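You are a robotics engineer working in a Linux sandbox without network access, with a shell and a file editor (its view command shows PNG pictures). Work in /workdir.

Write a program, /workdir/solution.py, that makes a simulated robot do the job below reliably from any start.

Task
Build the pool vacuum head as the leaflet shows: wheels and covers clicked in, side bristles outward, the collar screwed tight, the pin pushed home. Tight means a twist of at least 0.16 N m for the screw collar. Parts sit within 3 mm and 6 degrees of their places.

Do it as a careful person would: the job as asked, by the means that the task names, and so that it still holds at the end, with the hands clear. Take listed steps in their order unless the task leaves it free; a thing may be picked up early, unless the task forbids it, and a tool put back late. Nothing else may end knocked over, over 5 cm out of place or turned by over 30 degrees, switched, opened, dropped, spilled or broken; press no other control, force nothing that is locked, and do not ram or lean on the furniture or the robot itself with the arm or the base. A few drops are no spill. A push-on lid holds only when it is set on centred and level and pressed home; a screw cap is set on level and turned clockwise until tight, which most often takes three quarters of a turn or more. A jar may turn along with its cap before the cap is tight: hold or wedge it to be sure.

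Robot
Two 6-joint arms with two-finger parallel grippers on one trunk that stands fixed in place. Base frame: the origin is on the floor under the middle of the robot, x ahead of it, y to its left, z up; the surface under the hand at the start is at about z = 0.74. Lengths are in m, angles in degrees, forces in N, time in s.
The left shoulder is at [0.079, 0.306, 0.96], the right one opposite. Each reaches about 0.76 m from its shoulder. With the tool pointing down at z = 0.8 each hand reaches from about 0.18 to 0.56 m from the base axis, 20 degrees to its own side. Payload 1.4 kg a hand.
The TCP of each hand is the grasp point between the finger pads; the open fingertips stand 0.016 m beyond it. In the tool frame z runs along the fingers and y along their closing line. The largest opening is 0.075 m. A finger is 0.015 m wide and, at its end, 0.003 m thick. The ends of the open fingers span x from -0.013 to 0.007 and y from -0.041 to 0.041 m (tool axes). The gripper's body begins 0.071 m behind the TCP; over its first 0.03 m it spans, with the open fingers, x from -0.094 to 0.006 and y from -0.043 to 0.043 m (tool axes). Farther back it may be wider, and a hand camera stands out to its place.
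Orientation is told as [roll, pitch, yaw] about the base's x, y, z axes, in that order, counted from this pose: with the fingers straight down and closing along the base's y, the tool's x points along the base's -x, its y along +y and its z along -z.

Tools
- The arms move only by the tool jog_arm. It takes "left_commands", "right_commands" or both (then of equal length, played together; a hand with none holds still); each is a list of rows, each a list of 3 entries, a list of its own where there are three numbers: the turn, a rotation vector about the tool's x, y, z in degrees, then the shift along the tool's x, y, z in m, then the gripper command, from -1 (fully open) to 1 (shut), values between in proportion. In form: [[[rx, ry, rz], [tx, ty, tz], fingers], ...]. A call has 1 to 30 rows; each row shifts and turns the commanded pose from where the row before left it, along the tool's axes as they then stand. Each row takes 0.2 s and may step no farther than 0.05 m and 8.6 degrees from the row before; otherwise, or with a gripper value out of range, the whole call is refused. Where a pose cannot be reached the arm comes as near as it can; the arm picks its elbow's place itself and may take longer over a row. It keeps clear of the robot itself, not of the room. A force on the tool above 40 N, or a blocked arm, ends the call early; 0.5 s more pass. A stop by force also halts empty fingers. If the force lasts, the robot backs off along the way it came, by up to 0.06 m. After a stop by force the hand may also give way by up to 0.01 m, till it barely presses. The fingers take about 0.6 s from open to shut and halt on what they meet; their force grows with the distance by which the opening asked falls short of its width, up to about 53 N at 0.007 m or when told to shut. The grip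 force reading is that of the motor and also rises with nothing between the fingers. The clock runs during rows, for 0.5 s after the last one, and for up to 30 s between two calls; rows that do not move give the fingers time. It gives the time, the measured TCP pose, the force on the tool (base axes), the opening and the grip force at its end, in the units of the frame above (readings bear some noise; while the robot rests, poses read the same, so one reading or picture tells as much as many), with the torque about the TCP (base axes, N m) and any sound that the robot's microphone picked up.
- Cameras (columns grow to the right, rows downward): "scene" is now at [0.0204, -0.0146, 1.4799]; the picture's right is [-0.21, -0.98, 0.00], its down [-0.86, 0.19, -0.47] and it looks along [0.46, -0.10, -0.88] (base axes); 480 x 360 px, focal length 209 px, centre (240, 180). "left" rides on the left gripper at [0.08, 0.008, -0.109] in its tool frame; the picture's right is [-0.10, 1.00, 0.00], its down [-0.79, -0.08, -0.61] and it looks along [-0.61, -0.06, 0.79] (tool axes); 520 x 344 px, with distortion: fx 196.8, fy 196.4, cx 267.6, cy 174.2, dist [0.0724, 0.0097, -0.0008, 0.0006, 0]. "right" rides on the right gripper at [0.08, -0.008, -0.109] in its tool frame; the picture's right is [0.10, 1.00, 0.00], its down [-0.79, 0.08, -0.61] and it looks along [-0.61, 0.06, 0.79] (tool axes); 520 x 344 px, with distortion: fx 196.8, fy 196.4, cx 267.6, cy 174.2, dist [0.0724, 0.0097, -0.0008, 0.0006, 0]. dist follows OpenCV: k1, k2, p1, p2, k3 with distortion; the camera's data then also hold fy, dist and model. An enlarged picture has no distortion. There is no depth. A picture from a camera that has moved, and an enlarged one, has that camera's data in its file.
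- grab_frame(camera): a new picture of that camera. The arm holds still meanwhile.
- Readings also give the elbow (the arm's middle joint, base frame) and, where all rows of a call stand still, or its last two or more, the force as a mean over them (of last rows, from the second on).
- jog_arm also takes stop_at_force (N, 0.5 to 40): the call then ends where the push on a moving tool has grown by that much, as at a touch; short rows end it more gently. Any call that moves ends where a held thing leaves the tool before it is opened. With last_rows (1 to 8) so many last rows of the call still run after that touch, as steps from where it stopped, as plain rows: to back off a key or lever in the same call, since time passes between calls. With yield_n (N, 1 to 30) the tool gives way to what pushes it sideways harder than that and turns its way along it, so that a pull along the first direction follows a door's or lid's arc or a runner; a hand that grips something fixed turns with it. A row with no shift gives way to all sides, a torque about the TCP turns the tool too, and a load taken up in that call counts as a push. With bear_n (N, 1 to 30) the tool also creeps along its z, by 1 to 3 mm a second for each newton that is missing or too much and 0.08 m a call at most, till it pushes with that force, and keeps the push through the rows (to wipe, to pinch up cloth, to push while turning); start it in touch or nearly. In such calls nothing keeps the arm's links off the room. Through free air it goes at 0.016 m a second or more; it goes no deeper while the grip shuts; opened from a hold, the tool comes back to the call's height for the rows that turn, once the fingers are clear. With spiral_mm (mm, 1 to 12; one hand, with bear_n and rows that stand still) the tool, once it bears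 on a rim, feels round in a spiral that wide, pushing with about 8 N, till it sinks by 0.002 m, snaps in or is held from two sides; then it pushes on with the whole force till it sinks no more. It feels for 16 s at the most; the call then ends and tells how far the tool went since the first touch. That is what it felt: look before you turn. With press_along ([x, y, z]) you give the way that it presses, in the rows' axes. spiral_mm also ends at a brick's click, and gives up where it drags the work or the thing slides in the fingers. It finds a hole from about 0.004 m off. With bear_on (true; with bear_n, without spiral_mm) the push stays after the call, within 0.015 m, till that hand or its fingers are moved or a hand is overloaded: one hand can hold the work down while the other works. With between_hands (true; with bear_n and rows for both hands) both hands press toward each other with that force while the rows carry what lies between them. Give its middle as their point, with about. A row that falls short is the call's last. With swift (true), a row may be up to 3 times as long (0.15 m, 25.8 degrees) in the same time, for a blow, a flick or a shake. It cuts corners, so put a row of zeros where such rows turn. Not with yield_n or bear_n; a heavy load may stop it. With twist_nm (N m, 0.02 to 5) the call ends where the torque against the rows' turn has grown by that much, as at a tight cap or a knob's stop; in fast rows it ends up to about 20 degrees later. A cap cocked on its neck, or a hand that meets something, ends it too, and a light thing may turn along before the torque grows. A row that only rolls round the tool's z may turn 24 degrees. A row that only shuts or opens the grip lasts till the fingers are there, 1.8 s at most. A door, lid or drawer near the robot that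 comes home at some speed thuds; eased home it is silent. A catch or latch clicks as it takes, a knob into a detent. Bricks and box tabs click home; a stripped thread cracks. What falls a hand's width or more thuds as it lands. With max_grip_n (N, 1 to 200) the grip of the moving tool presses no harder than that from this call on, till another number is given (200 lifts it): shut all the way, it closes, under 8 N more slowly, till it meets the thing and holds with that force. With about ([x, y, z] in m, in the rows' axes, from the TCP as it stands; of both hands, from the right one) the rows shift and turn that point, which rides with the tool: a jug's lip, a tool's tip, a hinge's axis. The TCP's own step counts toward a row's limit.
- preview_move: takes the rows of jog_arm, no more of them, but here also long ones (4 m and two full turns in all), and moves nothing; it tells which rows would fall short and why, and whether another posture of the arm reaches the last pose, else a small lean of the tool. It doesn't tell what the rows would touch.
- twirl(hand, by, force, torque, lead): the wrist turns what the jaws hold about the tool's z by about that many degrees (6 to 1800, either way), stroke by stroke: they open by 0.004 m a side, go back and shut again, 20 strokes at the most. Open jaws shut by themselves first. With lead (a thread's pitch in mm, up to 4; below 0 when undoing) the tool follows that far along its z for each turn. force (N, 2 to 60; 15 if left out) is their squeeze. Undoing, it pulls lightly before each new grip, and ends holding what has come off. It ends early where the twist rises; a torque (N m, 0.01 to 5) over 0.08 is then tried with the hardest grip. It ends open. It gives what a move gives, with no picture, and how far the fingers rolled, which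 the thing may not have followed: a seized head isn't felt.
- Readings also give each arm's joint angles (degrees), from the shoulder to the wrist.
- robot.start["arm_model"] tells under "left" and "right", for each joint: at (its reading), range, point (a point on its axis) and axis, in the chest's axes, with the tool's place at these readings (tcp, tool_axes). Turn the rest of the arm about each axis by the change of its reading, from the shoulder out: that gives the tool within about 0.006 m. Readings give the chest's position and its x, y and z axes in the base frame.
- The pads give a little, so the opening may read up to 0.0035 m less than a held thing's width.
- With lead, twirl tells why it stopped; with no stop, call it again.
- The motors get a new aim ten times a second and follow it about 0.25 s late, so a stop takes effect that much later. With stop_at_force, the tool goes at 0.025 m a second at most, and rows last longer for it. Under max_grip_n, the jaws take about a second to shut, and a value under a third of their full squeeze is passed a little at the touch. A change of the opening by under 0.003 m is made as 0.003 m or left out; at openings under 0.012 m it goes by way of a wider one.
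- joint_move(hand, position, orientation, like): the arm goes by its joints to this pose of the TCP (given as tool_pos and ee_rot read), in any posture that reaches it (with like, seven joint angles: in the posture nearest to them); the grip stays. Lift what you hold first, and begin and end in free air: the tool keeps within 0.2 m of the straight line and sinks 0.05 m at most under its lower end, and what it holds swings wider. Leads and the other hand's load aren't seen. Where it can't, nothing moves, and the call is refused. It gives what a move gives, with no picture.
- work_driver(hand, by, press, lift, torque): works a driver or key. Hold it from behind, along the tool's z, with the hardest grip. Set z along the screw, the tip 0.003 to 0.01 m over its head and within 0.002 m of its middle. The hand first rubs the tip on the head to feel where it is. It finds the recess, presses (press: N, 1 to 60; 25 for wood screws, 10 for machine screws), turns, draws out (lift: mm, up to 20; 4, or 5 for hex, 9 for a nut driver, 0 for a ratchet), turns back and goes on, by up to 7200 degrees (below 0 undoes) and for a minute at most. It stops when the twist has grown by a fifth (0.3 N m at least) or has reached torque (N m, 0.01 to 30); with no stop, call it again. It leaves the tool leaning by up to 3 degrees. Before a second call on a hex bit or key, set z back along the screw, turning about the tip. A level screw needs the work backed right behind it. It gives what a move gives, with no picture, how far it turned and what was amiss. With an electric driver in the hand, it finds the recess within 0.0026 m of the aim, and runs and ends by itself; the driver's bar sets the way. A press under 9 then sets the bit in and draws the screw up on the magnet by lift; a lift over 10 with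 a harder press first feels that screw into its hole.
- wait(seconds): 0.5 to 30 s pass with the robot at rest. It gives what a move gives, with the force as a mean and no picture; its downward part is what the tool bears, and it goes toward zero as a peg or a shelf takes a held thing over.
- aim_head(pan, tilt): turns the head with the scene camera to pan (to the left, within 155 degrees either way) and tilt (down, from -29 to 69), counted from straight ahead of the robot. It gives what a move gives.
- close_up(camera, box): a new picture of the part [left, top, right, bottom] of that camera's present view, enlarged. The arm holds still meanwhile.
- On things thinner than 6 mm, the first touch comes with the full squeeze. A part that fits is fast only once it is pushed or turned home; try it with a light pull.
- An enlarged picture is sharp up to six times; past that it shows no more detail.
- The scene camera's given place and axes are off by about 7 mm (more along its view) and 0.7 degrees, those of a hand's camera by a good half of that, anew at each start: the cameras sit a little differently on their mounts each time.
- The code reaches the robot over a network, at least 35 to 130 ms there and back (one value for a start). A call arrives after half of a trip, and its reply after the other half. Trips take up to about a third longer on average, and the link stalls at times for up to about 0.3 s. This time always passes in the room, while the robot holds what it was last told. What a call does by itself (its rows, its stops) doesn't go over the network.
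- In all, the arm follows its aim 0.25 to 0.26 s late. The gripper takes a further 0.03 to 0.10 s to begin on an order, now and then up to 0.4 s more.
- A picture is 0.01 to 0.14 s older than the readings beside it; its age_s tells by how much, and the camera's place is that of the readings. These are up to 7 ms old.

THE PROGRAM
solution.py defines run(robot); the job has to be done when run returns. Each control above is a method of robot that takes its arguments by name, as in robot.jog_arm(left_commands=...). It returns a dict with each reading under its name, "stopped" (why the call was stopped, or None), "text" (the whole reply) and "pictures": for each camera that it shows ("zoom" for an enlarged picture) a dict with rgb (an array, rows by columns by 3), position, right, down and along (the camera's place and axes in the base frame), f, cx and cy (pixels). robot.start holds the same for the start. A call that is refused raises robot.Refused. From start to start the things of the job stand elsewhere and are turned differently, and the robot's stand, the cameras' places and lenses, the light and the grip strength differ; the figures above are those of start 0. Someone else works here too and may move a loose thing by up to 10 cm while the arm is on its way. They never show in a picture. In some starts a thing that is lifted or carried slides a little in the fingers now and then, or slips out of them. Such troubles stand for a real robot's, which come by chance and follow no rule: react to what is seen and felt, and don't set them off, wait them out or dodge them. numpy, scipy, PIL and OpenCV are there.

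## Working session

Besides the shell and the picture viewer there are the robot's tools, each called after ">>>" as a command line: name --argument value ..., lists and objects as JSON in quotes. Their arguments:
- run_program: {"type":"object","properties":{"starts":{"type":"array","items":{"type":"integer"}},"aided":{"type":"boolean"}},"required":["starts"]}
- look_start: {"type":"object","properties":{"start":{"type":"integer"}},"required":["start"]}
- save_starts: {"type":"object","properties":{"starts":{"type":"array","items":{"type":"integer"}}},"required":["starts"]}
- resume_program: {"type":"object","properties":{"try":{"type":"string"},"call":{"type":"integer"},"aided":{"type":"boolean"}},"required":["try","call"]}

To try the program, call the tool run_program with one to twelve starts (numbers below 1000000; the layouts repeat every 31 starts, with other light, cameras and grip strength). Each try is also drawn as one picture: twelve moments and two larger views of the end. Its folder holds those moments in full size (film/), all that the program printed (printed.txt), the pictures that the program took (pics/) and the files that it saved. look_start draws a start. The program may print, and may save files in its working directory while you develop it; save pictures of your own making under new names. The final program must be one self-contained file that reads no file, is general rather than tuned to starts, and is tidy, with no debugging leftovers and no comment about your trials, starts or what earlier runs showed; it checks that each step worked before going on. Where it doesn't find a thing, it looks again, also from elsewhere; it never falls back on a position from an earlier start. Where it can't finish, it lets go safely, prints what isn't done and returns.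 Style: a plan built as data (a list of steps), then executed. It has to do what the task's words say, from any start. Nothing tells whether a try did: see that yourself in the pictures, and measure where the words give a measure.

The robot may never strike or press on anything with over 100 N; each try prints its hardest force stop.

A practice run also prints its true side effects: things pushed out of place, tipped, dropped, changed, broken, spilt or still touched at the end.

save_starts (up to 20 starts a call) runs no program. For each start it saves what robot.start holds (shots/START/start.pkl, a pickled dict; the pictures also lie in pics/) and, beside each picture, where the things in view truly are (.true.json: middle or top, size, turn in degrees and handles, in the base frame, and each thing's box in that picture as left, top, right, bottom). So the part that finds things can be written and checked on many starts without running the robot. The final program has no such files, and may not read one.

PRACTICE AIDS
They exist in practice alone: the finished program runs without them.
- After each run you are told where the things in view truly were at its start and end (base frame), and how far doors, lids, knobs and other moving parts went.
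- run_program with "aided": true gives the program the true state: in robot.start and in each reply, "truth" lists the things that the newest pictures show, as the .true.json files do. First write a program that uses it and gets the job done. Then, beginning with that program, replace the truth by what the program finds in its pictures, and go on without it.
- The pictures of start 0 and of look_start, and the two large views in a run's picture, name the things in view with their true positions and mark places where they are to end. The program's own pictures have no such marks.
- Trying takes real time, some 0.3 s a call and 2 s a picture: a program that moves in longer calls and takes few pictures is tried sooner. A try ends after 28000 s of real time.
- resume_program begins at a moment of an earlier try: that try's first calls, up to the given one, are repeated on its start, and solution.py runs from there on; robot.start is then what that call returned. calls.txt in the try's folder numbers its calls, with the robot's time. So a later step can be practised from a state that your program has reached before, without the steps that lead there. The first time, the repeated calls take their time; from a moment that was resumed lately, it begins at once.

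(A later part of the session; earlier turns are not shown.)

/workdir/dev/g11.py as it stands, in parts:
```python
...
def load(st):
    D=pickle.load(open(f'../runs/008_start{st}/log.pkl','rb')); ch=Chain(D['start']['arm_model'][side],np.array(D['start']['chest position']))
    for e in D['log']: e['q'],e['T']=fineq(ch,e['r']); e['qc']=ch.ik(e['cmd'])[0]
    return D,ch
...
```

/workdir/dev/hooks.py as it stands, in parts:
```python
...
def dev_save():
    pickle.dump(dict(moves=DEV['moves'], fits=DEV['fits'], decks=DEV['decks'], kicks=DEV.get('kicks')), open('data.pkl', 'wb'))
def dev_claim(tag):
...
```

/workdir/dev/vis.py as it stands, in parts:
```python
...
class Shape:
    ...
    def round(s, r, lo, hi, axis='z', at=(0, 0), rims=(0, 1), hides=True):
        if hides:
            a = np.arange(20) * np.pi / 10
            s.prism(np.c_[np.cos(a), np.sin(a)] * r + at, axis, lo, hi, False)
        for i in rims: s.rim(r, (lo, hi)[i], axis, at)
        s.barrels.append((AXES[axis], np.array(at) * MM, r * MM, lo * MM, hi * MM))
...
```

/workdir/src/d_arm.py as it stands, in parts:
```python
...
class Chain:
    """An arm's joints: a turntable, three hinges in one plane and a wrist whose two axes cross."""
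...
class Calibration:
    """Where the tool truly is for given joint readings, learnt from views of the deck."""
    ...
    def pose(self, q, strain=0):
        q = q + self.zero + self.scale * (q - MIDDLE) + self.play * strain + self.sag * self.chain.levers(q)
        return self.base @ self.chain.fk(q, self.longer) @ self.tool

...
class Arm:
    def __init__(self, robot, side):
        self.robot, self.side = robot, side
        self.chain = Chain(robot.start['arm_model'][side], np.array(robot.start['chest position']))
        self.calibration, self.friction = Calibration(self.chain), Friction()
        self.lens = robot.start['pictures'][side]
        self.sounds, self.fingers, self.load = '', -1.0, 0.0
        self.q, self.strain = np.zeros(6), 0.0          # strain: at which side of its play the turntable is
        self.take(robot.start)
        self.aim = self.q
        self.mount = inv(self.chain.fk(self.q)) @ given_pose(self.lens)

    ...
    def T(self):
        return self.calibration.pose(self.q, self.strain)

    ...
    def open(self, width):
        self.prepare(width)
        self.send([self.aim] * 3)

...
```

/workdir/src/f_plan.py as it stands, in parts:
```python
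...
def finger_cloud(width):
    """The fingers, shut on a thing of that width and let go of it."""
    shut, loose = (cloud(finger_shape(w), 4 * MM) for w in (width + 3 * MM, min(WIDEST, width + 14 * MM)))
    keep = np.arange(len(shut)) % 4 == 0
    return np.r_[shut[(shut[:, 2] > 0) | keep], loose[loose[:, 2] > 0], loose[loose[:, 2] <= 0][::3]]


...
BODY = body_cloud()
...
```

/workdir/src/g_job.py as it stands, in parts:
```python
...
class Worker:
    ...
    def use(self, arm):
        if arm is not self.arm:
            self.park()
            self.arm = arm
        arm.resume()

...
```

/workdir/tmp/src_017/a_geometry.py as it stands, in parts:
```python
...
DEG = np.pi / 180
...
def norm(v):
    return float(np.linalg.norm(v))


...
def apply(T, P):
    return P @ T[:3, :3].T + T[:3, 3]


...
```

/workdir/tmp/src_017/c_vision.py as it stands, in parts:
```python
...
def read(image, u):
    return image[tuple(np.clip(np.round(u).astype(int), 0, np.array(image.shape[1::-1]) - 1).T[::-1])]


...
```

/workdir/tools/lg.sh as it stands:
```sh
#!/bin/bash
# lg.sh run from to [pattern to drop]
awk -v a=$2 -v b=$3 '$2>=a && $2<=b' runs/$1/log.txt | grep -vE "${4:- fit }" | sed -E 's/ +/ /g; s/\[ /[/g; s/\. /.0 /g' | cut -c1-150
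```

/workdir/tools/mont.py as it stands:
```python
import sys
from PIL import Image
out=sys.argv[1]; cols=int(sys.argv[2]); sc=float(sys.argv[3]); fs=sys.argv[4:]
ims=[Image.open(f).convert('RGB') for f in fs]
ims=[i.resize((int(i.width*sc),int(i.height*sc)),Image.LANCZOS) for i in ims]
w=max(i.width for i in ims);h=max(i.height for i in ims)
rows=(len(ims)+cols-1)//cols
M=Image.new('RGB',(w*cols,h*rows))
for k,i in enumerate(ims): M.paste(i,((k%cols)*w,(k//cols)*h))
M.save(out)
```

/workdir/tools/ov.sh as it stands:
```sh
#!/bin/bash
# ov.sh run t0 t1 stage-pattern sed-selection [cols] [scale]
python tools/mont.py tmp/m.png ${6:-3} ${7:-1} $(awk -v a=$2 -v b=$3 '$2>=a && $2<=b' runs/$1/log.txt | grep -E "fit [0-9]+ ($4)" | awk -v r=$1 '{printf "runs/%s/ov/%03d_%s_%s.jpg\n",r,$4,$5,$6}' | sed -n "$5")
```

```bash
cd /workdir && cat src/c_vision.py
```

```text
# ---------------------------------------------------------------- pictures

def ramp(v, lo, hi):
    return np.clip((v - lo) / (hi - lo), 0, 1)


def given_pose(shot):
    axes = np.array([shot['right'], shot['down'], shot['along']]).T
    return pose(shot['position'], Rotation.from_matrix(axes).as_matrix())


class Picture:
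    """A picture without distortion, taken from pose T, of things about `distance` away."""

    def __init__(self, shot, T, distance):
        self.rgb, self.f, self.T, self.distance = shot['rgb'], shot['f'], T, distance
        self.centre = np.array([shot['cx'], shot['cy']]) - 0.5
        self.size = np.array(self.rgb.shape[1::-1])
        self.image = cv2.GaussianBlur(self.rgb.astype(np.float32), (0, 0), 0.7)
        self.maps = {}

    def pixels(self, C):
        return C[..., :2] / np.maximum(C[..., 2:], 1e-3) * self.f + self.centre

    def project(self, P):
        return self.pixels(apply(inv(self.T), P))

    def rays(self, u):
        return np.concatenate([(u - self.centre) / self.f, np.ones_like(u[..., :1])], -1) @ self.T[:3, :3].T

    def on_plane(self, u, point, normal=UP):
        rays = self.rays(u)
        return self.T[:3, 3] + rays * (np.dot(point - self.T[:3, 3], normal) / (rays @ normal))[..., None]

    def ground(self, z):
        """For every pixel, the point at that height which it shows; far away where it looks over it."""
        rays = self.rays(np.dstack(np.meshgrid(*(np.arange(n, dtype=float) for n in self.size))))
        return self.T[:3, 3] + rays * ((z - self.T[2, 3]) / np.minimum(rays[..., 2:], -0.01))

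    def scale(self, point):
        """Pixels to the metre at that point."""
        return self.f / max(0.08, self.T[:3, 2] @ (point - self.T[:3, 3]))

    def grain(self):
        """Two maps that tell the direction of edges: cosine and sine of twice its angle, faded where there is none."""
        if 'grain' not in self.maps:
            soft = cv2.GaussianBlur(np.sqrt(self.image + 4) * 16, (0, 0), 0.9)
            gx, gy = cv2.Sobel(soft, -1, 1, 0) / 8, cv2.Sobel(soft, -1, 0, 1) / 8
            xx, yy, xy = (gx * gx).sum(2), (gy * gy).sum(2), (gx * gy).sum(2)
            self.maps['grain'] = (xx - yy) / (xx + yy + 30), 2 * xy / (xx + yy + 30)
        return self.maps['grain']

    def tone(self, name):
        """How well each pixel has the named colour (0 to 1), taking the table around it as a neutral grey."""
        if name not in self.maps:
            if 'relative' not in self.maps:
                small = cv2.resize(self.rgb, None, fx=0.125, fy=0.125, interpolation=cv2.INTER_AREA)
                plain = (np.ptp(small, axis=2) < 0.22 * small.max(2)) & (small.max(2) > 70)
                small[~plain] = np.median(small[plain], 0) if plain.any() else 150
                ground = cv2.medianBlur(small, min(99, int(0.008 * self.f / self.distance) * 2 + 1))
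                ground = cv2.resize(cv2.blur(ground.astype(np.float32), (3, 3)), tuple(self.size))
                r, g, b = cv2.split(np.log(self.image + 10) - np.log(ground + 10))
                self.maps['relative'] = g, r - g, g - b
            self.maps[name] = TONES[name](*self.maps['relative']).astype(np.float32)
        return self.maps[name]

    def cover(self, shape, T):
        """The pixels that the shape's solids cover."""
        mask = np.zeros(self.rgb.shape[:2], np.uint8)
        for corners in shape.corners:
            u = np.clip(self.project(apply(T, corners)), -4000, 4000)
            cv2.fillConvexPoly(mask, cv2.convexHull(np.round(u * 16).astype(np.int32)), 1, shift=4)
        return mask


def neutral(red, yellow):
    return ramp(np.hypot(red, yellow), 0.35, 0.2)


TONES = {
    'blue': lambda light, red, yellow: ramp(-red - yellow, 0.35, 0.7),
    'yellow': lambda light, red, yellow: ramp(yellow - red, 0.3, 0.55) * ramp(red, 0.6, 0.45),
    'orange': lambda light, red, yellow: ramp(red, 0.38, 0.55) * ramp(yellow - 0.5 * red, -0.1, 0.1),
    'red': lambda light, red, yellow: ramp(red, 0.5, 0.8) * ramp(yellow - 0.5 * red, 0.1, -0.1),
    'card': lambda light, red, yellow: ramp(red + yellow, 0.3, 0.5) * ramp(red, 0.6, 0.45) * ramp(yellow, 1.0, 0.8),
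    'white': lambda light, red, yellow: ramp(light, 0.03, 0.25) * neutral(red, yellow),
    'grey': lambda light, red, yellow: ramp(-red - yellow, 0.025, 0.065) * neutral(red, yellow) * ramp(light, -1.4, -1),
    'dark': lambda light, red, yellow: ramp(-light - 2 * yellow, 0.3, 0.7) * ramp(red, 0.5, 0.3),
}


def visible(shape, T, pic, others=(), gap=5):
    """Edge points of the shape at T that the picture shows, gap pixels apart: points, pixels and normals there."""
    eye, M = apply(inv(T), pic.T[:3, 3]), inv(pic.T) @ T
    P, tangent = shape.samples(eye, gap / pic.scale(T[:3, 3]))
    C = apply(M, P)
    u = pic.pixels(C)
    i = np.flatnonzero((C[:, 2] > 0.02) & (u > 3).all(1) & (u < pic.size - 4).all(1))
    for other, at in others:
        i = i[~other.hides(apply(inv(at) @ T, P[i]), apply(inv(at), pic.T[:3, 3]), 0.6 * MM)]
    i = i[~shape.hides(P[i], eye)]
    t = (pic.pixels(C[i] + 1e-4 * tangent[i] @ M[:3, :3].T) - u[i]) * C[i, 2:] / (1e-4 * pic.f)
    length = np.linalg.norm(t, axis=1)
    keep = length > 0.2
    return P[i[keep]], u[i[keep]], t[keep, ::-1] * [-1, 1] / length[keep, None]


def read(image, u):
    return image[tuple(np.clip(np.round(u).astype(int), 0, np.array(image.shape[1::-1]) - 1).T[::-1])]


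def window_sum(image, u, weights, reach):
    """For every shift within reach, the weighted sum of the image at the shifted pixels u."""
    if not len(u):
        return np.zeros((2 * reach + 1, 2 * reach + 1), np.float32)
    u = np.round(u).astype(int)
    lo, hi = u.min(0), u.max(0) + 1
    kernel = np.zeros((hi - lo)[::-1], np.float32)
    np.add.at(kernel, tuple((u - lo).T[::-1]), weights)
    patch = cv2.warpAffine(image, np.float32([[1, 0, reach - lo[0]], [0, 1, reach - lo[1]]]),
                           tuple(hi - lo + 2 * reach), flags=cv2.INTER_NEAREST)
    return cv2.matchTemplate(patch, kernel, cv2.TM_CCORR)


def likeness(shape, tone, T, pic, others=(), reach=0):
    """For every shift within reach: how well the shape's edges, and the colour step at its outline, suit the picture."""
    _, u, n = visible(shape, T, pic, others, 3)
    if len(u) < 8:
        return np.zeros((2, 2 * reach + 1, 2 * reach + 1))
    cos, sin = pic.grain()
    edges = (window_sum(cos, u, n[:, 0] ** 2 - n[:, 1] ** 2, reach) + window_sum(sin, u, 2 * n[:, 0] * n[:, 1], reach))
    mask = pic.cover(shape, T)
    inward = read(mask, u + 2 * n).astype(np.float32) - read(mask, u - 2 * n)
    colour = window_sum(pic.tone(tone), np.r_[u + 2 * n, u - 2 * n], np.r_[inward, -inward], reach)
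    return np.array([edges / len(u), colour / max(8, abs(inward).sum())])


def search(shape, tone, guesses, pic, others, reach, normal=UP):
    """Slides each guessed pose by up to reach (m) in the plane of that normal; gives (score, pose), best first."""
    found = []
    for T in guesses:
        pixels = int(np.ceil(reach * pic.scale(T[:3, 3])))
        fall = np.linspace(-1, 1, 2 * pixels + 1) ** 2
        score = likeness(shape, tone, T, pic, others, pixels).sum(0) - 0.04 * (fall + fall[:, None])
        shift = np.array(np.unravel_index(score.argmax(), score.shape)[::-1]) - pixels
        seen = visible(shape, T, pic, (), 12)[0]
        middle = apply(T, seen.mean(0)) if len(seen) else T[:3, 3]
        found.append((score.max(), shifted(T, pic.on_plane(pic.project(middle) + shift, middle, normal) - middle)))
    return sorted(found, key=lambda f: -f[0])


def edge_marks(image, u, n, reach):
    """The strongest steps of colour along the normals n: their offsets in pixels and their strengths."""
    along = np.arange(-reach - 2, reach + 3, dtype=np.float32)
    steps = []
    for side in (-1.5, 0, 1.5):
        xy = ((u + side * n[:, ::-1] * [1, -1])[:, None] + along[:, None] * n[:, None]).astype(np.float32)
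        v = cv2.remap(image, xy, None, cv2.INTER_LINEAR, borderMode=cv2.BORDER_REPLICATE).reshape(*xy.shape[:2], -1)
        steps.append((v[:, 2:] - v[:, :-2]) * 4 / np.sqrt(v.mean(1, keepdims=True) + 4))
    m = np.linalg.norm(sum(steps) / 3, axis=2) - 0.5 * np.linalg.norm(steps[0] - steps[2], axis=2)
    a, b, c = m[:, :-2], m[:, 1:-1], m[:, 2:]
    peak = np.where((b > a) & (b >= c) & (b > 1.6), b, 0)
    place = along[2:-2] + np.clip(0.5 * (a - c) / np.minimum(a - 2 * b + c, -1e-6), -0.5, 0.5)
    best = np.argsort(-peak * np.exp(-0.5 * (along[2:-2] / reach) ** 2), axis=1)[:, :4]
    return np.take_along_axis(place, best, 1), np.take_along_axis(peak, best, 1)


def choose_marks(residual, strength, sigma):
    """For each edge point the mark that suits it best: its residual and its weight."""
    weight = strength / (strength + 5) * np.exp(-0.5 * (residual / sigma) ** 2)
    best = weight.argmax(1)[:, None]
    return np.take_along_axis(residual, best, 1)[:, 0], np.take_along_axis(weight, best, 1)[:, 0]


def slopes(pic, T, P, n):
    """The pixels of the shape's points P, and how a shift and a turn of the shape move them along their normals."""
    arms = P @ T[:3, :3].T
    C = apply(inv(pic.T), arms + T[:3, 3])
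    g = np.c_[n, -(n * C[:, :2]).sum(1) / C[:, 2]] * (pic.f / C[:, 2:]) @ pic.T[:3, :3].T
    return pic.pixels(C), np.c_[g, np.cross(arms, g)]


def belief(shift, turn, R=np.eye(3)):
    """The information matrix of a pose that is known to so many mm and degrees along and about the axes R."""
    A = np.kron(np.eye(2), R)
    return A @ np.diag(np.r_[np.ones(3) * shift * MM, np.ones(3) * turn * DEG] ** -2) @ A.T


class Outline:
    """The edges of a shape that some pictures show from about the pose T; with a tone, its silhouette in that tone."""

    def __init__(self, shape, T, pics, others=(), tone=None, gap=5):
        self.views = []
        for pic in pics:
            P, u, n = visible(shape, T, pic, others, gap)
            if tone and len(P):
                mask = pic.cover(shape, T)
                outer = read(mask, u + 2 * n) != read(mask, u - 2 * n)
                P, n = P[outer], n[outer]
            if len(P):
                self.views.append((pic, pic.tone(tone) * 80 + 20 if tone else pic.image, P, n))

    def best(self, starts, info, step, margin, prior=None):
        """The best fit from these starts, and from hops of `step` mm as long as they better it by the margin."""
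        best = (starts[0], -1.0)
        for _ in range(5):
            found = max((self.fit(T, info, (3, 1.5, 0.8), prior) for T in starts), key=lambda f: f[1])
            if found[1] < best[1] + margin:
                break
            best, starts = found, [shifted(found[0], d * step * MM) for d in np.r_[np.eye(3), -np.eye(3)]]
        return best

    def fit(self, T, info, reaches, prior=None):
        """Moves the shape till its edges lie on those of the pictures, which are sought within the reaches (mm)
        in turn. Gives the pose and how well it fits (0 to 1)."""
        prior, quality = T if prior is None else prior, 0.0
        for reach in reaches if self.views else ():
            marks = []
            for pic, image, P, n in self.views:
                u, pixels = pic.project(apply(T, P)), max(2, round(reach * MM * pic.scale(apply(T, P.mean(0)))))
                marks.append((pic, P, u, n, pixels, *edge_marks(image, u, n, pixels)))
            for share in np.geomspace(0.6, 0.25, 5):
                H, b, weights = info.copy(), info @ offset(T, prior), []
                for pic, P, u, n, pixels, place, strength in marks:
                    now, J = slopes(pic, T, P, n)
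                    sigma = max(0.7, share * pixels)
                    residual, weight = choose_marks(place - ((now - u) * n).sum(1)[:, None], strength, sigma)
                    k = weight / (2 * sigma) ** 2
                    H += (J.T * k) @ J
                    b += J.T @ (k * residual)
                    weights.append(weight)
                T = moved(T, np.linalg.solve(H, b))
            quality = np.concatenate(weights).sum() / max(30, sum(map(len, weights)))
        return T, float(quality)


def fit(shape, T, pics, info, others=(), reaches=(3, 1.2, 0.5), prior=None, tone=None):
    """Fits the shape to the pictures, or to a tone in them; what it shows of itself is found anew halfway."""
    prior, half = T if prior is None else prior, (len(reaches) + 1) // 2
    for part in filter(None, (reaches[:half], reaches[half:])):
        T, quality = Outline(shape, T, pics, others, tone).fit(T, info, part, prior)
    return T, quality


def measure(shape, T, pics, info, others, prior=None):
    """Fits the shape to the pictures from about T, taking care not to settle on a neighbouring edge."""
    prior = T if prior is None else prior
    T = Outline(shape, T, pics, others).best([T], info, 2.5, 0.04, prior)[0]
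    return fit(shape, T, pics, info, others, (1.2, 0.6), prior)


def blobs(pic, kind, free, count):
    """The pixels in the free part of the picture at which patches of the kind's tone stand out most."""
    size = (0.05 if kind is DECK else 0.008) * pic.f / pic.distance
    tone = pic.tone(kind.tone) + (0.7 * pic.tone('dark') if kind.tone == 'white' else 0)
    tone = cv2.medianBlur(tone, 5)
    if kind is not DECK:
        tone = cv2.morphologyEx(tone, cv2.MORPH_TOPHAT, np.ones((int(9 * size),) * 2))
    tone = cv2.GaussianBlur(tone * free, (0, 0), size)
    rows, columns = np.nonzero((tone > 0.1) & (tone == cv2.dilate(tone, np.ones((int(size * 2) * 2 + 1,) * 2))))
    peaks = []
    for u in np.c_[columns, rows][np.argsort(-tone[rows, columns])].astype(float):
        if len(peaks) < count and all(norm(u - other) > 2.5 * size for other in peaks):
            peaks.append(u)
    return peaks


def rating(kind, T, quality, pic, others):
    """How plainly the picture shows the thing at T: by the fit, the edges, the outline's colour and the inside's."""
    edges, outline = likeness(kind.shape, kind.tone, T, pic, others).ravel()
    inside = pic.cover(kind.shape, T)
    return float(quality + edges + 0.5 * outline + 0.5 * cv2.mean(pic.tone(kind.tone), inside)[0])


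def match(kind, guesses, pic, others, reach, tries=3):
    """The best poses of a thing that lies within reach of one of the guesses: (rating, pose), best first."""
    found = []
    for _, T in search(kind.shape, kind.tone, guesses, pic, others, reach)[:tries]:
        T, quality = fit(kind.shape, T, [pic], belief((6, 6, 2), (1, 1, 10)), others, (5, 3, 2))
        found.append((rating(kind, T, quality, pic, others), T))
    return sorted(found, key=lambda f: -f[0])


def share_seen(shape, T, pic, others):
    """The share of the shape's edges that neither other things nor the picture's border cut off."""
    eye = apply(inv(T), pic.T[:3, 3])
    points = shape.samples(eye, 4 / pic.scale(T[:3, 3]))[0]
    return len(visible(shape, T, pic, others, 4)[0]) / max(1, (~shape.hides(points, eye)).sum())


def mosaic(robot):
    """The scene camera's view of the table, enlarged piece by piece and matched in brightness."""
    robot.aim_head(pan=0, tilt=60)
    whole = robot.grab_frame(camera='scene')['pictures']['scene']['rgb'].astype(np.float32)
    height, width = whole.shape[0] // 4, whole.shape[1] // 4
    shots, tiles = [], []
    for top, left in grid(np.arange(2) * height + whole.shape[0] * 5 // 18, np.arange(4) * width).tolist():
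        shots.append(robot.close_up(camera='scene', box=[left, top, left + width, top + height])['pictures']['zoom'])
        small = cv2.resize(shots[-1]['rgb'], (width, height), interpolation=cv2.INTER_AREA)
        gain = np.median((whole[top:top + height, left:left + width] + 5) / (small + 5.0), (0, 1))
        tiles.append(np.clip(shots[-1]['rgb'] * gain, 0, 255).astype(np.uint8))
    shot = dict(shots[0], rgb=np.vstack([np.hstack(tiles[:4]), np.hstack(tiles[4:])]))
    return Picture(shot, given_pose(shot), (shot['position'][2] - TABLE) * 1.15)
```

```bash
cd /workdir && tools/lg.sh 019_start66 1041 1101 XXXX; tools/ov.sh 019_start66 1041 1101 "inspect" '1,9p' 3
```

```text
 565 1041 STATE 18
 565 1041 STEP 19 fit the fork real 2185 cpu 74
 570 1049 fit 167 inspect fork [1.17, 0.31] [618.5 -209.6 805.2]
 574 1053 fit 168 inspect fork [1.15, 0.3] [631.5 -198.5 801.6]
 574 1053 take fork right 2.2 at [631.5 -198.5 801.6] w 0.028 q [8.6 56.7 53.5 40.1 71.2 -30.9]
 576 1056 fit 169 inspect fork [1.08, 0.28] [634.1 -199.1 799.3]
 578 1060 fit 170 inspect fork [0.87, 0.25] [631.9 -200.6 802.7]
 581 1064 trim 3 [0.0 -0.2 0.0 0.9 0.6 0.6]
 582 1067 grip 0.0 28.0 43.5
 583 1068 TROUBLE Trouble('the fingers did not shut on the fork as they should')
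 589 1076 fit 171 inspect fork [1.13, 0.28] [632.2 -198.8 802.6]
 589 1076 take fork right 2.0 at [632.2 -198.8 802.6] w 0.028 q [9.6 54.8 57.0 37.0 74.4 -29.7]
 591 1080 fit 172 inspect fork [1.0, 0.24] [629.1 -201.1 804.8]
 593 1083 fit 173 inspect fork [0.88, 0.3] [629.2 -201.2 805.2]
 594 1085 trim 1 [0.0 -1.2 0.0 -0.5 0.7 -0.3]
 595 1088 grip 0.0 28.0 0.1
 596 1090 TROUBLE Trouble('the fingers did not shut on the fork as they should')
 602 1097 fit 174 inspect fork [0.95, 0.23] [633.5 -198.6 804.4]
 606 1101 fit 175 inspect fork [0.74, 0.21] [623.8 -201.1 803.8]
 606 1101 TROUBLE Lost('the fork is not where it was')
```

View /workdir/tmp/m.png

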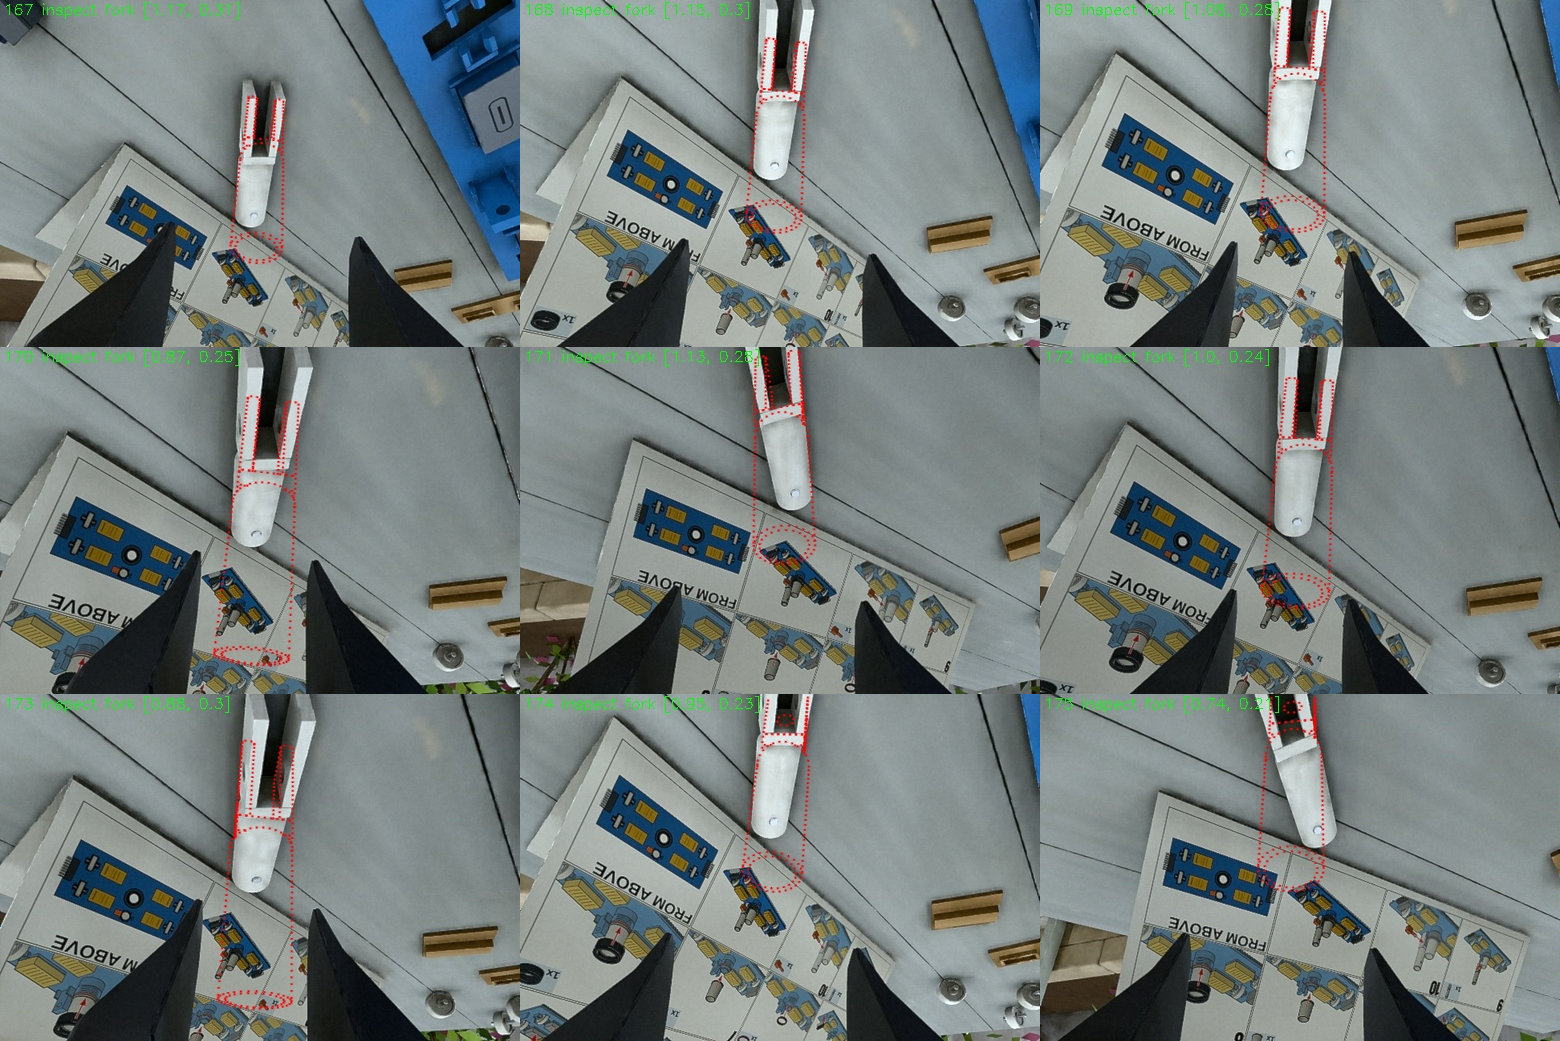

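```bash
cd /workdir && ls runs/019_start66/film; cat runs/019_start66/printed.txt | head -20; grep -nE "HEARD|STEP|TROUBLE|STOPPED|sweep|pull" runs/019_start66/log.txt | cut -c1-200 | head -50
```

```text
00_0s.png
01_41s.png
02_86s.png
03_137s.png
04_213s.png
05_309s.png
06_482s.png
07_663s.png
08_868s.png
09_1028s.png
10_1173s.png
11_1260s.png
FAILED fit the fork Lost('the fork is not where it was')
1:   0     0 STEP 0 find the parts and calibrate the arms real 0 cpu 1
31: 102   213 STEP 5 fit the weight no. 1 real 306 cpu 32
70: 175   326 STEP 6 fit the weight no. 2 real 510 cpu 37
96: 221   398 STEP 7 fit the weight no. 3 real 652 cpu 41
122: 256   449 STEP 8 fit the weight no. 4 real 752 cpu 44
144: 285   493 STEP 15 fit the ring real 833 cpu 47
182: 330   555 STEP 16 fit the swivel real 969 cpu 53
204: 367   612 STEP 17 fit the collar real 1083 cpu 57
235: 418   700 STEP 18 screw the collar tight real 1277 cpu 62
275: 510   916 STOPPED stopped in row 11 (right hand): the torque grew by the amount asked; the commanded pose is now the measured one | time: 915.8 left_tool_pos: [-0.0042, 0.5408, 0.9779] left_ee_ro
300: 557  1028 STOPPED stopped in row 30 (right hand): the torque grew by the amount asked; the commanded pose is now the measured one | time: 1027.5 left_tool_pos: [-0.004, 0.5409, 0.9778] left_ee_ro
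307: 565  1041 STEP 19 fit the fork real 2185 cpu 74
315: 583  1068 TROUBLE Trouble('the fingers did not shut on the fork as they should')
322: 596  1090 TROUBLE Trouble('the fingers did not shut on the fork as they should')
325: 606  1101 TROUBLE Lost('the fork is not where it was')
326: 623  1133 sweep [ 0.6 -0.3  0.7] ['fork']
327: 627  1144 sweep [ 0.6 -0.5  0.7] ['fork']
328: 631  1156 sweep [ 0.4 -0.5  0.7] ['fork']
329: 635  1167 sweep [ 0.4 -0.3  0.7] []
331: 639  1173 TROUBLE Lost('the fork is not where it was')
332: 656  1206 sweep [ 0.6 -0.3  0.7] ['fork']
333: 660  1218 sweep [ 0.6 -0.5  0.7] ['fork']
334: 664  1229 sweep [ 0.4 -0.5  0.7] ['fork']
335: 668  1240 sweep [ 0.4 -0.3  0.7] []
337: 672  1246 TROUBLE Lost('the fork is not where it was')
339: 676  1258 STEP 21 take the hands clear real 2455 cpu 108
```

View /workdir/runs/019_start66/film.png

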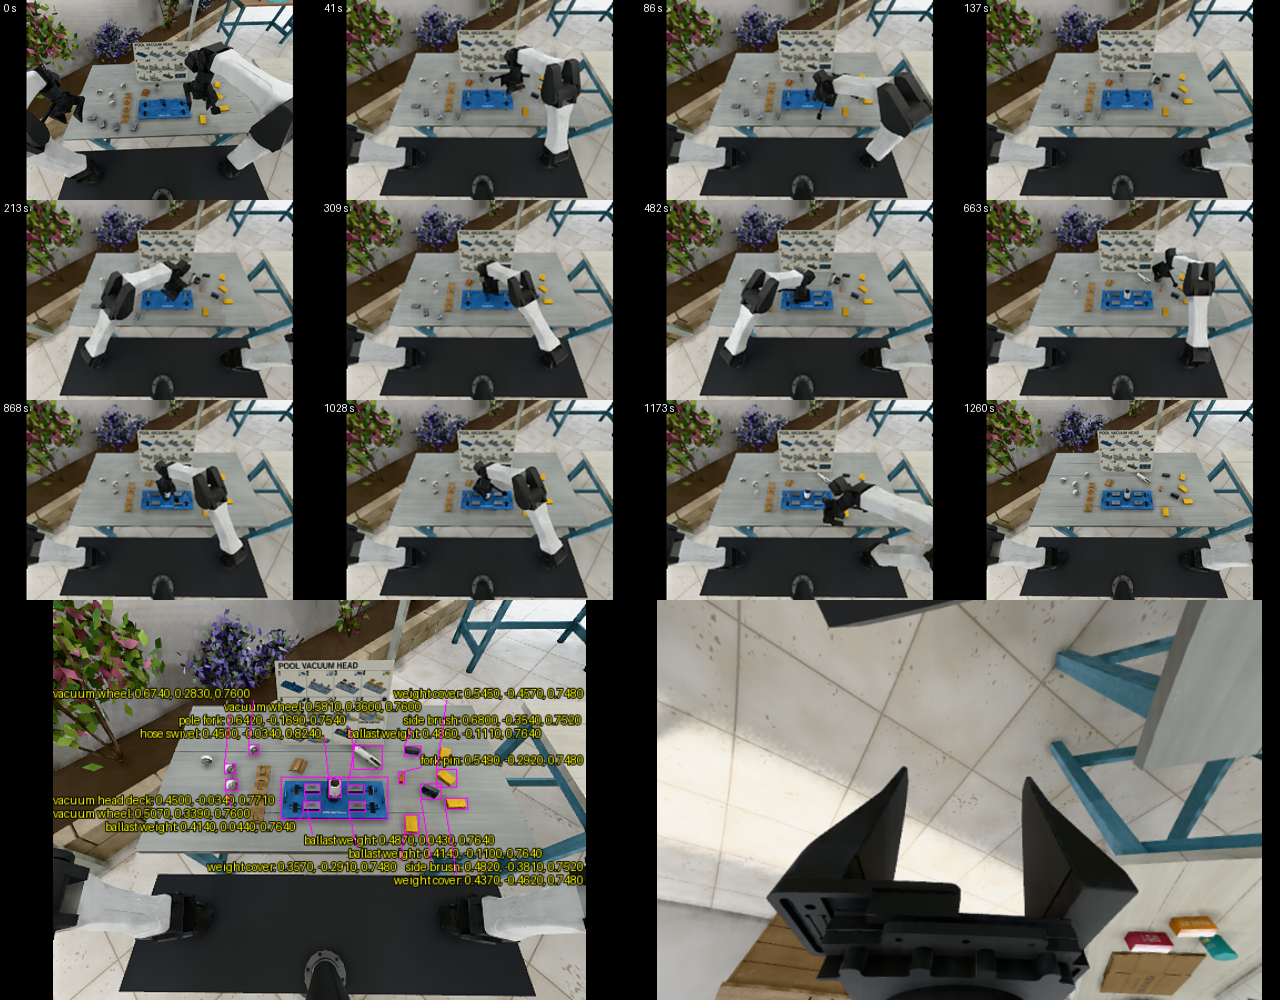

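```bash
cd /workdir && tools/lg.sh 019_start66 555 680 "standing|trim"; python - <<'E'
import pickle,numpy as np
np.set_printoptions(precision=1,suppress=True)
for s in ('00','15','16'):
    S=pickle.load(open('runs/019_start66/state/%s.pkl'%s,'rb'))
    print(s,[(n,(T[:3,3]*1e3).round().tolist()) for n,T in S['loose'] if n in('fork','collar','swivel','pin')])
E
tools/ov.sh 019_start66 555 670 "inspect|held" '1,12p' 4 0.75
```

```text
 330 555 fit 108 seated ring 0.67 [455.4 -52.3 793.3]
 330 555 SEATED ring 0.67 0.68 [0.1 -0.4 1.0 0.3 -0.4 -0.0 ] [-0.4 -0.7 1.4] 
 330 555 STATE 15
 330 555 STEP 16 fit the swivel real 969 cpu 53
 334 562 fit 109 inspect swivel [1.37, 0.41] [634.2 -11.6 770.4]
 334 562 take swivel left 3.6 at [634.2 -11.6 770.4] w 0.0384 q [27.8 65.8 52.1 19.6 89.0 -2.6]
 336 564 fit 110 inspect swivel [1.2, 0.4] [632.4 -10.4 770.9]
 338 567 fit 111 inspect swivel [0.99, 0.37] [632.8 -10.6 770.9]
 345 580 grip 36.7 38.4 26.1
 347 583 fit 112 held swivel 0.44 [633.2 -11.1 799.0 ]
 347 583 held 0.44 [-1.4 -0.6 -0.8 1.6 0.4 -1.3] w 36.7
 347 583 place True [456.8 -47.2 844.8] q [32.5 49.1 68.0 47.1 51.3 -68.3]
 353 594 fit 114 held swivel 0.5 [457.0 -52.4 853.6]
 356 597 fit 116 held swivel 0.53 [457.3 -52.2 837.9]
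 361 604 fit 118 held swivel 0.54 [454.4 -50.2 826.5]
 361 604 GATE 8.4 aim [0.0 0.] passed
 362 606 press 6 [-6.3 2.9 7.6]
 367 612 fit 120 seated swivel 0.54 [454.3 -52.0 825.0 ]
 367 612 SEATED swivel 0.54 0.58 [-0.3 -0.0 1.3 0.2 -0.7 0.0 ] [-1.0 -0.5 1.1] 
 367 612 STATE 16
 367 612 STEP 17 fit the collar real 1083 cpu 57
 374 632 fit 121 inspect collar [2.22, 0.61] [625.2 -295.8 752.6]
 380 645 fit 122 inspect collar [2.38, 0.65] [625.5 -293.7 751.4]
 380 645 take collar right 6.1 at [625.5 -293.7 751.4] w 0.055 q [-0.7 57.1 71.0 21.3 73.5 -27.8]
 382 650 fit 123 inspect collar [2.37, 0.62] [624.5 -290.6 752.9]
 384 652 fit 124 inspect collar [2.35, 0.6] [624.6 -293.9 752.3]
 389 661 grip 55.0 55.0 28.1
 391 663 fit 125 held collar 0.63 [623.9 -292.9 776.1]
 391 663 held 0.63 [-0.9 -0.0 -0.5 -0.1 0.3 0.0 ] w 55.0
 391 663 place True [454.4 -56.9 812.1] q [29.3 38.4 92.4 28.6 62.6 -56.9]
 397 674 fit 127 held collar 0.58 [455.9 -53.1 883.2]
 400 677 fit 129 held collar 0.59 [458.3 -51.5 871.1]
 402 680 fit 131 held collar 0.58 [455.7 -53.2 856.3]
 402 680 GATE 73.5 aim [0.0 0.] passed
00 [('fork', [589.0, -234.0, 802.0]), ('swivel', [634.0, -11.0, 769.0]), ('collar', [626.0, -292.0, 752.0]), ('pin', [538.0, -305.0, 748.0])]
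15 [('fork', [589.0, -234.0, 802.0]), ('swivel', [634.0, -11.0, 769.0]), ('collar', [626.0, -292.0, 752.0]), ('pin', [538.0, -305.0, 748.0])]
16 [('fork', [589.0, -234.0, 802.0]), ('collar', [626.0, -292.0, 752.0]), ('pin', [538.0, -305.0, 748.0])]
```

View /workdir/tmp/m.png

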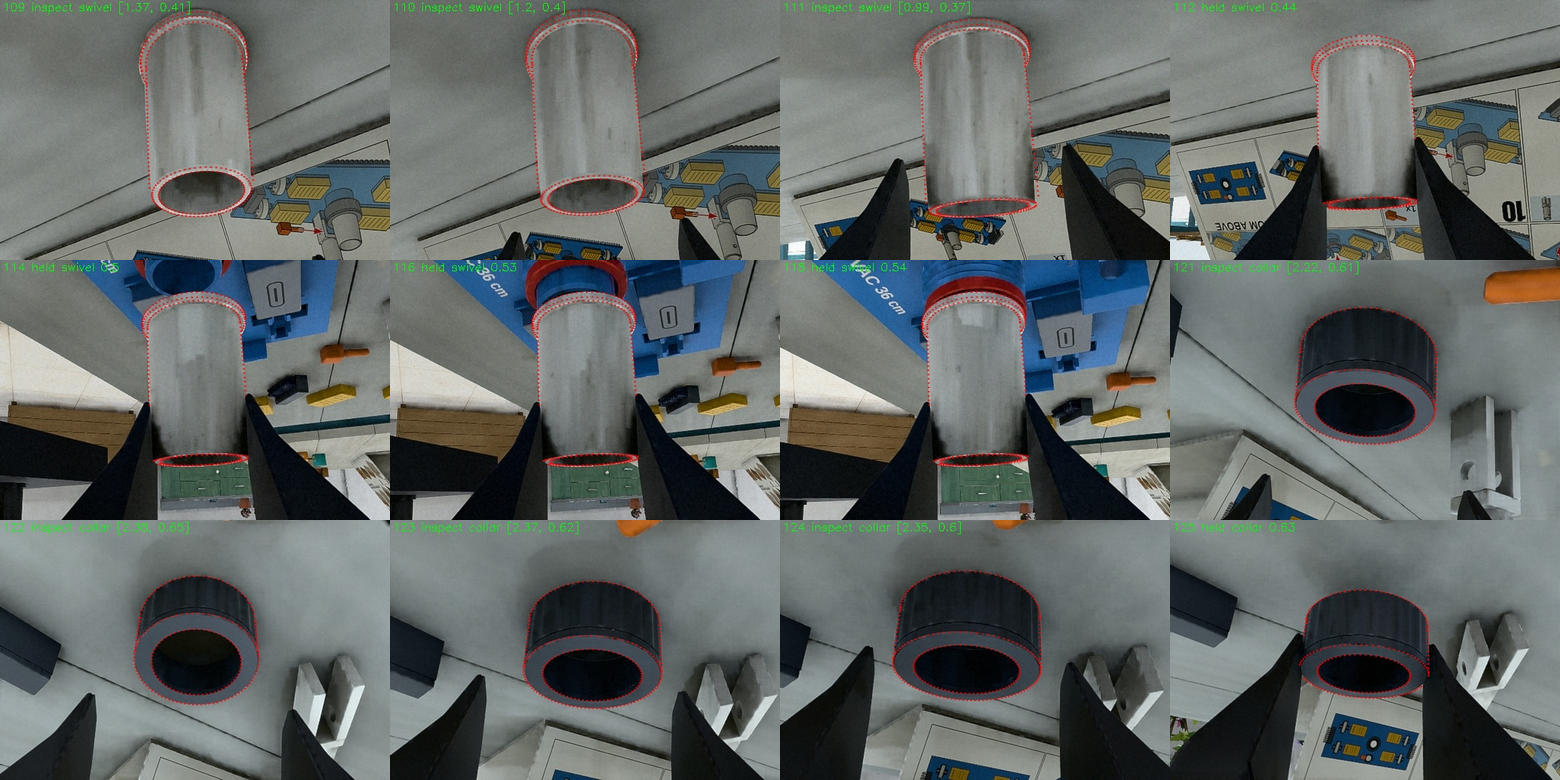

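```bash
cd /workdir && cat dev/lib2.py; sed -n 367,382p runs/019_start66/calls.txt | cut -c1-200; ls runs/019_start66/pics | wc -l; ls runs/019_start66/pics | head
```

```text
import os,pickle,glob,sys,time
_d=os.path.dirname(os.path.abspath(__file__))
for _f in sorted(glob.glob(os.path.join(_d,'../src/*.py'))): exec(compile(open(_f).read(),_f,'exec'))
exec(open(os.path.join(_d,'draw.py')).read())
def dev_reply(*a): pass
dev_kick=dev_move=dev_fit=dev_deck=note=dev_reply
np.set_printoptions(precision=2,suppress=True,linewidth=200)
def mosaic0(D):
    t=D['tiles']; w=D['wide']; out=[]
    for k,z in enumerate(t):
        x,y=k%4*120,100+k//4*90; a=w['rgb'][y:y+90,x:x+120].astype(np.float32); b=cv2.resize(z['rgb'],(120,90),interpolation=cv2.INTER_AREA).astype(np.float32)
        out.append(np.clip(z['rgb']*np.median((a+5)/(b+5),(0,1)),0,255).astype(np.uint8))
    return dict(t[0],rgb=np.vstack([np.hstack(out[:4]),np.hstack(out[4:])]))
KINDS={k.name:k for k in PARTS+[TRAY,STAND]}
def unpic(p):
    return Picture(dict(rgb=cv2.imdecode(p['jpg'],1),f=p['f'],cx=p['c'][0]+.5,cy=p['c'][1]+.5),p['cam'],p.get('d',.2))
def undeck(d):
    B=Bench(None); B.deck=d['deck'].copy(); B.fitted=[Thing(KINDS[n],T) for n,T in d['fitted']]
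    return B,[unpic(p) for p in d['pics']],[(hand_shape(d['w']),d['tool'])]+[(KINDS[n].shape,T) for n,T in d['held']]
def over(pic,shape,T,others,txt='',col=(255,0,0),im=None):
    im=pic.rgb.copy() if im is None else im
    for p in visible(shape,T,pic,others,5)[1]: cv2.circle(im,tuple(np.round(p*16).astype(int)),8,col,-1,cv2.LINE_AA,4)
    cv2.putText(im,txt,(3,14),0,.5,(0,255,0),1); return im
def sheet(ims,cols,f='/workdir/tmp/m.png'):
    ims=list(ims)+[np.zeros_like(ims[0])]*(-len(ims)%cols)
    cv2.imwrite(f,np.vstack([np.hstack(ims[i:i+cols]) for i in range(0,len(ims),cols)])[...,::-1])
U=np.repeat([MM,DEG],3)
367 611.7 s close_up
368 619.3 s jog_arm
369 620.8 s jog_arm
370 621.6 s joint_move
371 628.3 s jog_arm
372 632.2 s jog_arm
373 632.3 s close_up
374 632.5 s close_up
375 633.6 s joint_move
376 637.6 s jog_arm
377 641.7 s jog_arm
378 645.3 s jog_arm
379 645.5 s close_up
380 645.6 s close_up
381 649.5 s jog_arm
382 649.7 s close_up
462
000_left.json
000_left.png
000_right.json
000_right.png
000_scene.json
000_scene.png
008_scene.json
008_scene.png
009_zoom.json
009_zoom.png
```

```bash
cd /workdir && cat > dev/p1.py <<'E'
exec(open('lib2.py').read())
R='../runs/019_start66/'
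D=pickle.load(open(R+'data.pkl','rb')); S=pickle.load(open(R+'state/16.pkl','rb'))
st=S['start']
for m in D['moves']:
    if 590<m['t']<665:
        i=['left','right'].index(m['side']); ch=Chain(st['arm_model'][m['side']],np.array(st['chest position'])); cal=Calibration(ch); cal.use(S['arms'][i]['cal'])
        T=cal.pose(m['q']); F=[T for n,T in S['loose'] if n=='fork'][0]
        P=apply(T,np.r_[BODY,finger_cloud(.075)]); d=np.hypot(np.maximum(0,np.linalg.norm(P[:,:2]-F[:2,3],axis=1)-.014),np.maximum(0,P[:,2]-.864)); k=d.argmin()
        print('%.0f'%m['t'],m['side'],T[:3,3]*1e3,m['q']/DEG,'gap %.1f'%(d.min()*1e3),np.r_[BODY,finger_cloud(.075)][k]*1e3,'z',T[:3,2],'x',T[:3,0])
E
cd dev && OMP_NUM_THREADS=1 python p1.py; ls ../runs/019_start66/pics | awk '{print substr($0,1,3)}' | uniq | tr '\n' ' ' | cut -c 500-900
```

```text
591 left [456.46 -46.76 880.08] [ 32.44  47.35  63.01  53.99  51.23 -68.17] gap 175.7 [-6.05 41.74 12.9 ] z [-0.19 -0.62 -0.76] x [ 0.18  0.74 -0.65]
593 left [456.79 -47.65 872.55] [ 32.51  47.51  64.51  51.98  51.23 -68.12] gap 174.2 [-11.15  42.02   7.3 ] z [-0.19 -0.62 -0.76] x [ 0.19  0.74 -0.65]
597 left [458.02 -48.18 858.58] [ 32.52  47.6   67.73  47.73  51.29 -67.96] gap 172.6 [-16.25  42.3    1.7 ] z [-0.17 -0.63 -0.76] x [ 0.2   0.73 -0.65]
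604 left [455.61 -46.38 847.26] [ 32.54  48.92  67.73  47.92  51.39 -68.09] gap 174.1 [-29.   43.  -12.3] z [-0.19 -0.62 -0.76] x [ 0.18  0.74 -0.65]
612 left [454.56 -45.01 883.38] [ 32.45  47.3   62.18  55.62  51.44 -68.27] gap 178.4 [-6.05 41.74 12.9 ] z [-0.2  -0.61 -0.76] x [ 0.18  0.74 -0.64]
621 left [ 14.92 519.84 975.83] [-104.89   -0.1   104.5    70.3    89.91    0.11] gap 855.1 [ 97. -23. -95.] z [ 0.01  0.06 -1.  ] x [ 0.27 -0.96 -0.06]
632 right [ 621.09 -295.7   809.75] [ -5.33  57.29  61.4   38.41  52.2  -60.21] gap 14.3 [-29.   43.  -12.3] z [ 0.31  0.56 -0.77] x [-0.39 -0.67 -0.64]
638 right [ 617.73 -295.67  921.01] [ -5.35  57.4   35.28  66.43  52.18 -60.19] gap 47.9 [ 7.8 41.6 15.7] z [ 0.29  0.56 -0.78] x [-0.41 -0.66 -0.63]
642 right [ 571.18 -297.86  840.14] [  0.72  68.35  28.76  75.39  78.53 -28.12] gap 5.8 [-32.88  44.   -19.01] z [ 0.06  0.17 -0.98] x [-0.88 -0.46 -0.13]
645 right [ 620.28 -297.4   808.92] [  0.68  63.56  45.65  49.5   78.42 -28.15] gap 2.4 [-14.69  56.22 -48.79] z [ 0.29  0.17 -0.94] x [-0.82 -0.46 -0.34]
650 right [ 621.11 -298.18  787.75] [ -0.93  54.89  69.62  25.19  73.53 -27.51] gap 5.0 [-28.19  53.56 -49.89] z [ 0.43  0.24 -0.87] x [-0.76 -0.42 -0.49]
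652 right [ 622.65 -292.08  773.8 ] [ -0.28  56.06  70.99  21.91  73.57 -27.48] gap 0.0 [-28.19  53.56 -49.89] z [ 0.44  0.25 -0.87] x [-0.75 -0.43 -0.5 ]
663 right [ 619.72 -294.65  789.1 ] [ -0.27  54.35  70.25  25.04  74.49 -27.53] gap 0.5 [-28.19  53.56 -49.89] z [ 0.43  0.23 -0.87] x [-0.76 -0.43 -0.49]
 368 369 372 373 375 378 387 392 393 396 397 402 407 408 415 416 421 422 424 426 434 439 440 442 443 445 447 448 453 455 461 462 467 468 470 473 484 485 495 496 505 506 519 520 529 530 541 542 551 552 567 568 580 581 592 593 602 603 614 615 620 621 624 625 627 629 639 640 642 645 653 654 657 658 664 665 666 667 668 669 670 671 672 675 679 683 687 691 692 698 699 700 701 702 703 704 705 706 709 713 
```

```bash
cd /workdir && ls runs/019_start66/pics | grep png | awk -F_ '$1>=325 && $1<=400' | tr '\n' ' '; ls shots | head -40 | tr '\n' ' '; python - <<'E'
import json,glob
for f in glob.glob('shots/4/pics/*scene.true.json'):
    for t in json.load(open(f)) if isinstance(json.load(open(f)),list) else json.load(open(f))['things']: 
        if 'fork' in t['name']: print(t)
E
```

```text
325_zoom.png 326_zoom.png 328_zoom.png 330_zoom.png 337_zoom.png 341_zoom.png 342_zoom.png 344_zoom.png 345_zoom.png 350_zoom.png 354_zoom.png 356_zoom.png 357_zoom.png 359_zoom.png 362_zoom.png 364_zoom.png 368_zoom.png 369_zoom.png 372_zoom.png 373_zoom.png 375_zoom.png 378_zoom.png 387_zoom.png 392_zoom.png 393_zoom.png 396_zoom.png 397_zoom.png 0 1 10 11 12 13 14 15 16 17 18 19 2 3 4 5 6 7 8 9 {'name': 'pole fork', 'centre': [0.585, -0.216, 0.802], 'size': [0.028, 0.028, 0.124], 'yaw': -61.0, 'tilt': 0, 'foot_top_z': [0.74, 0.864], 'box': [286, 123, 299, 148]}
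{'name': 'fork pin', 'centre': [0.549, -0.292, 0.748], 'size': [0.049, 0.016, 0.016], 'yaw': 163.0, 'tilt': 0, 'foot_top_z': [0.74, 0.756]}
```

```bash
cd /workdir && P=runs/019_start66/pics; python tools/mont.py tmp/m.png 3 1 $P/341_zoom.png $P/356_zoom.png $P/368_zoom.png $P/372_zoom.png $P/378_zoom.png $P/387_zoom.png $P/392_zoom.png $P/393_zoom.png $P/396_zoom.png
```

```text
(no output)
```

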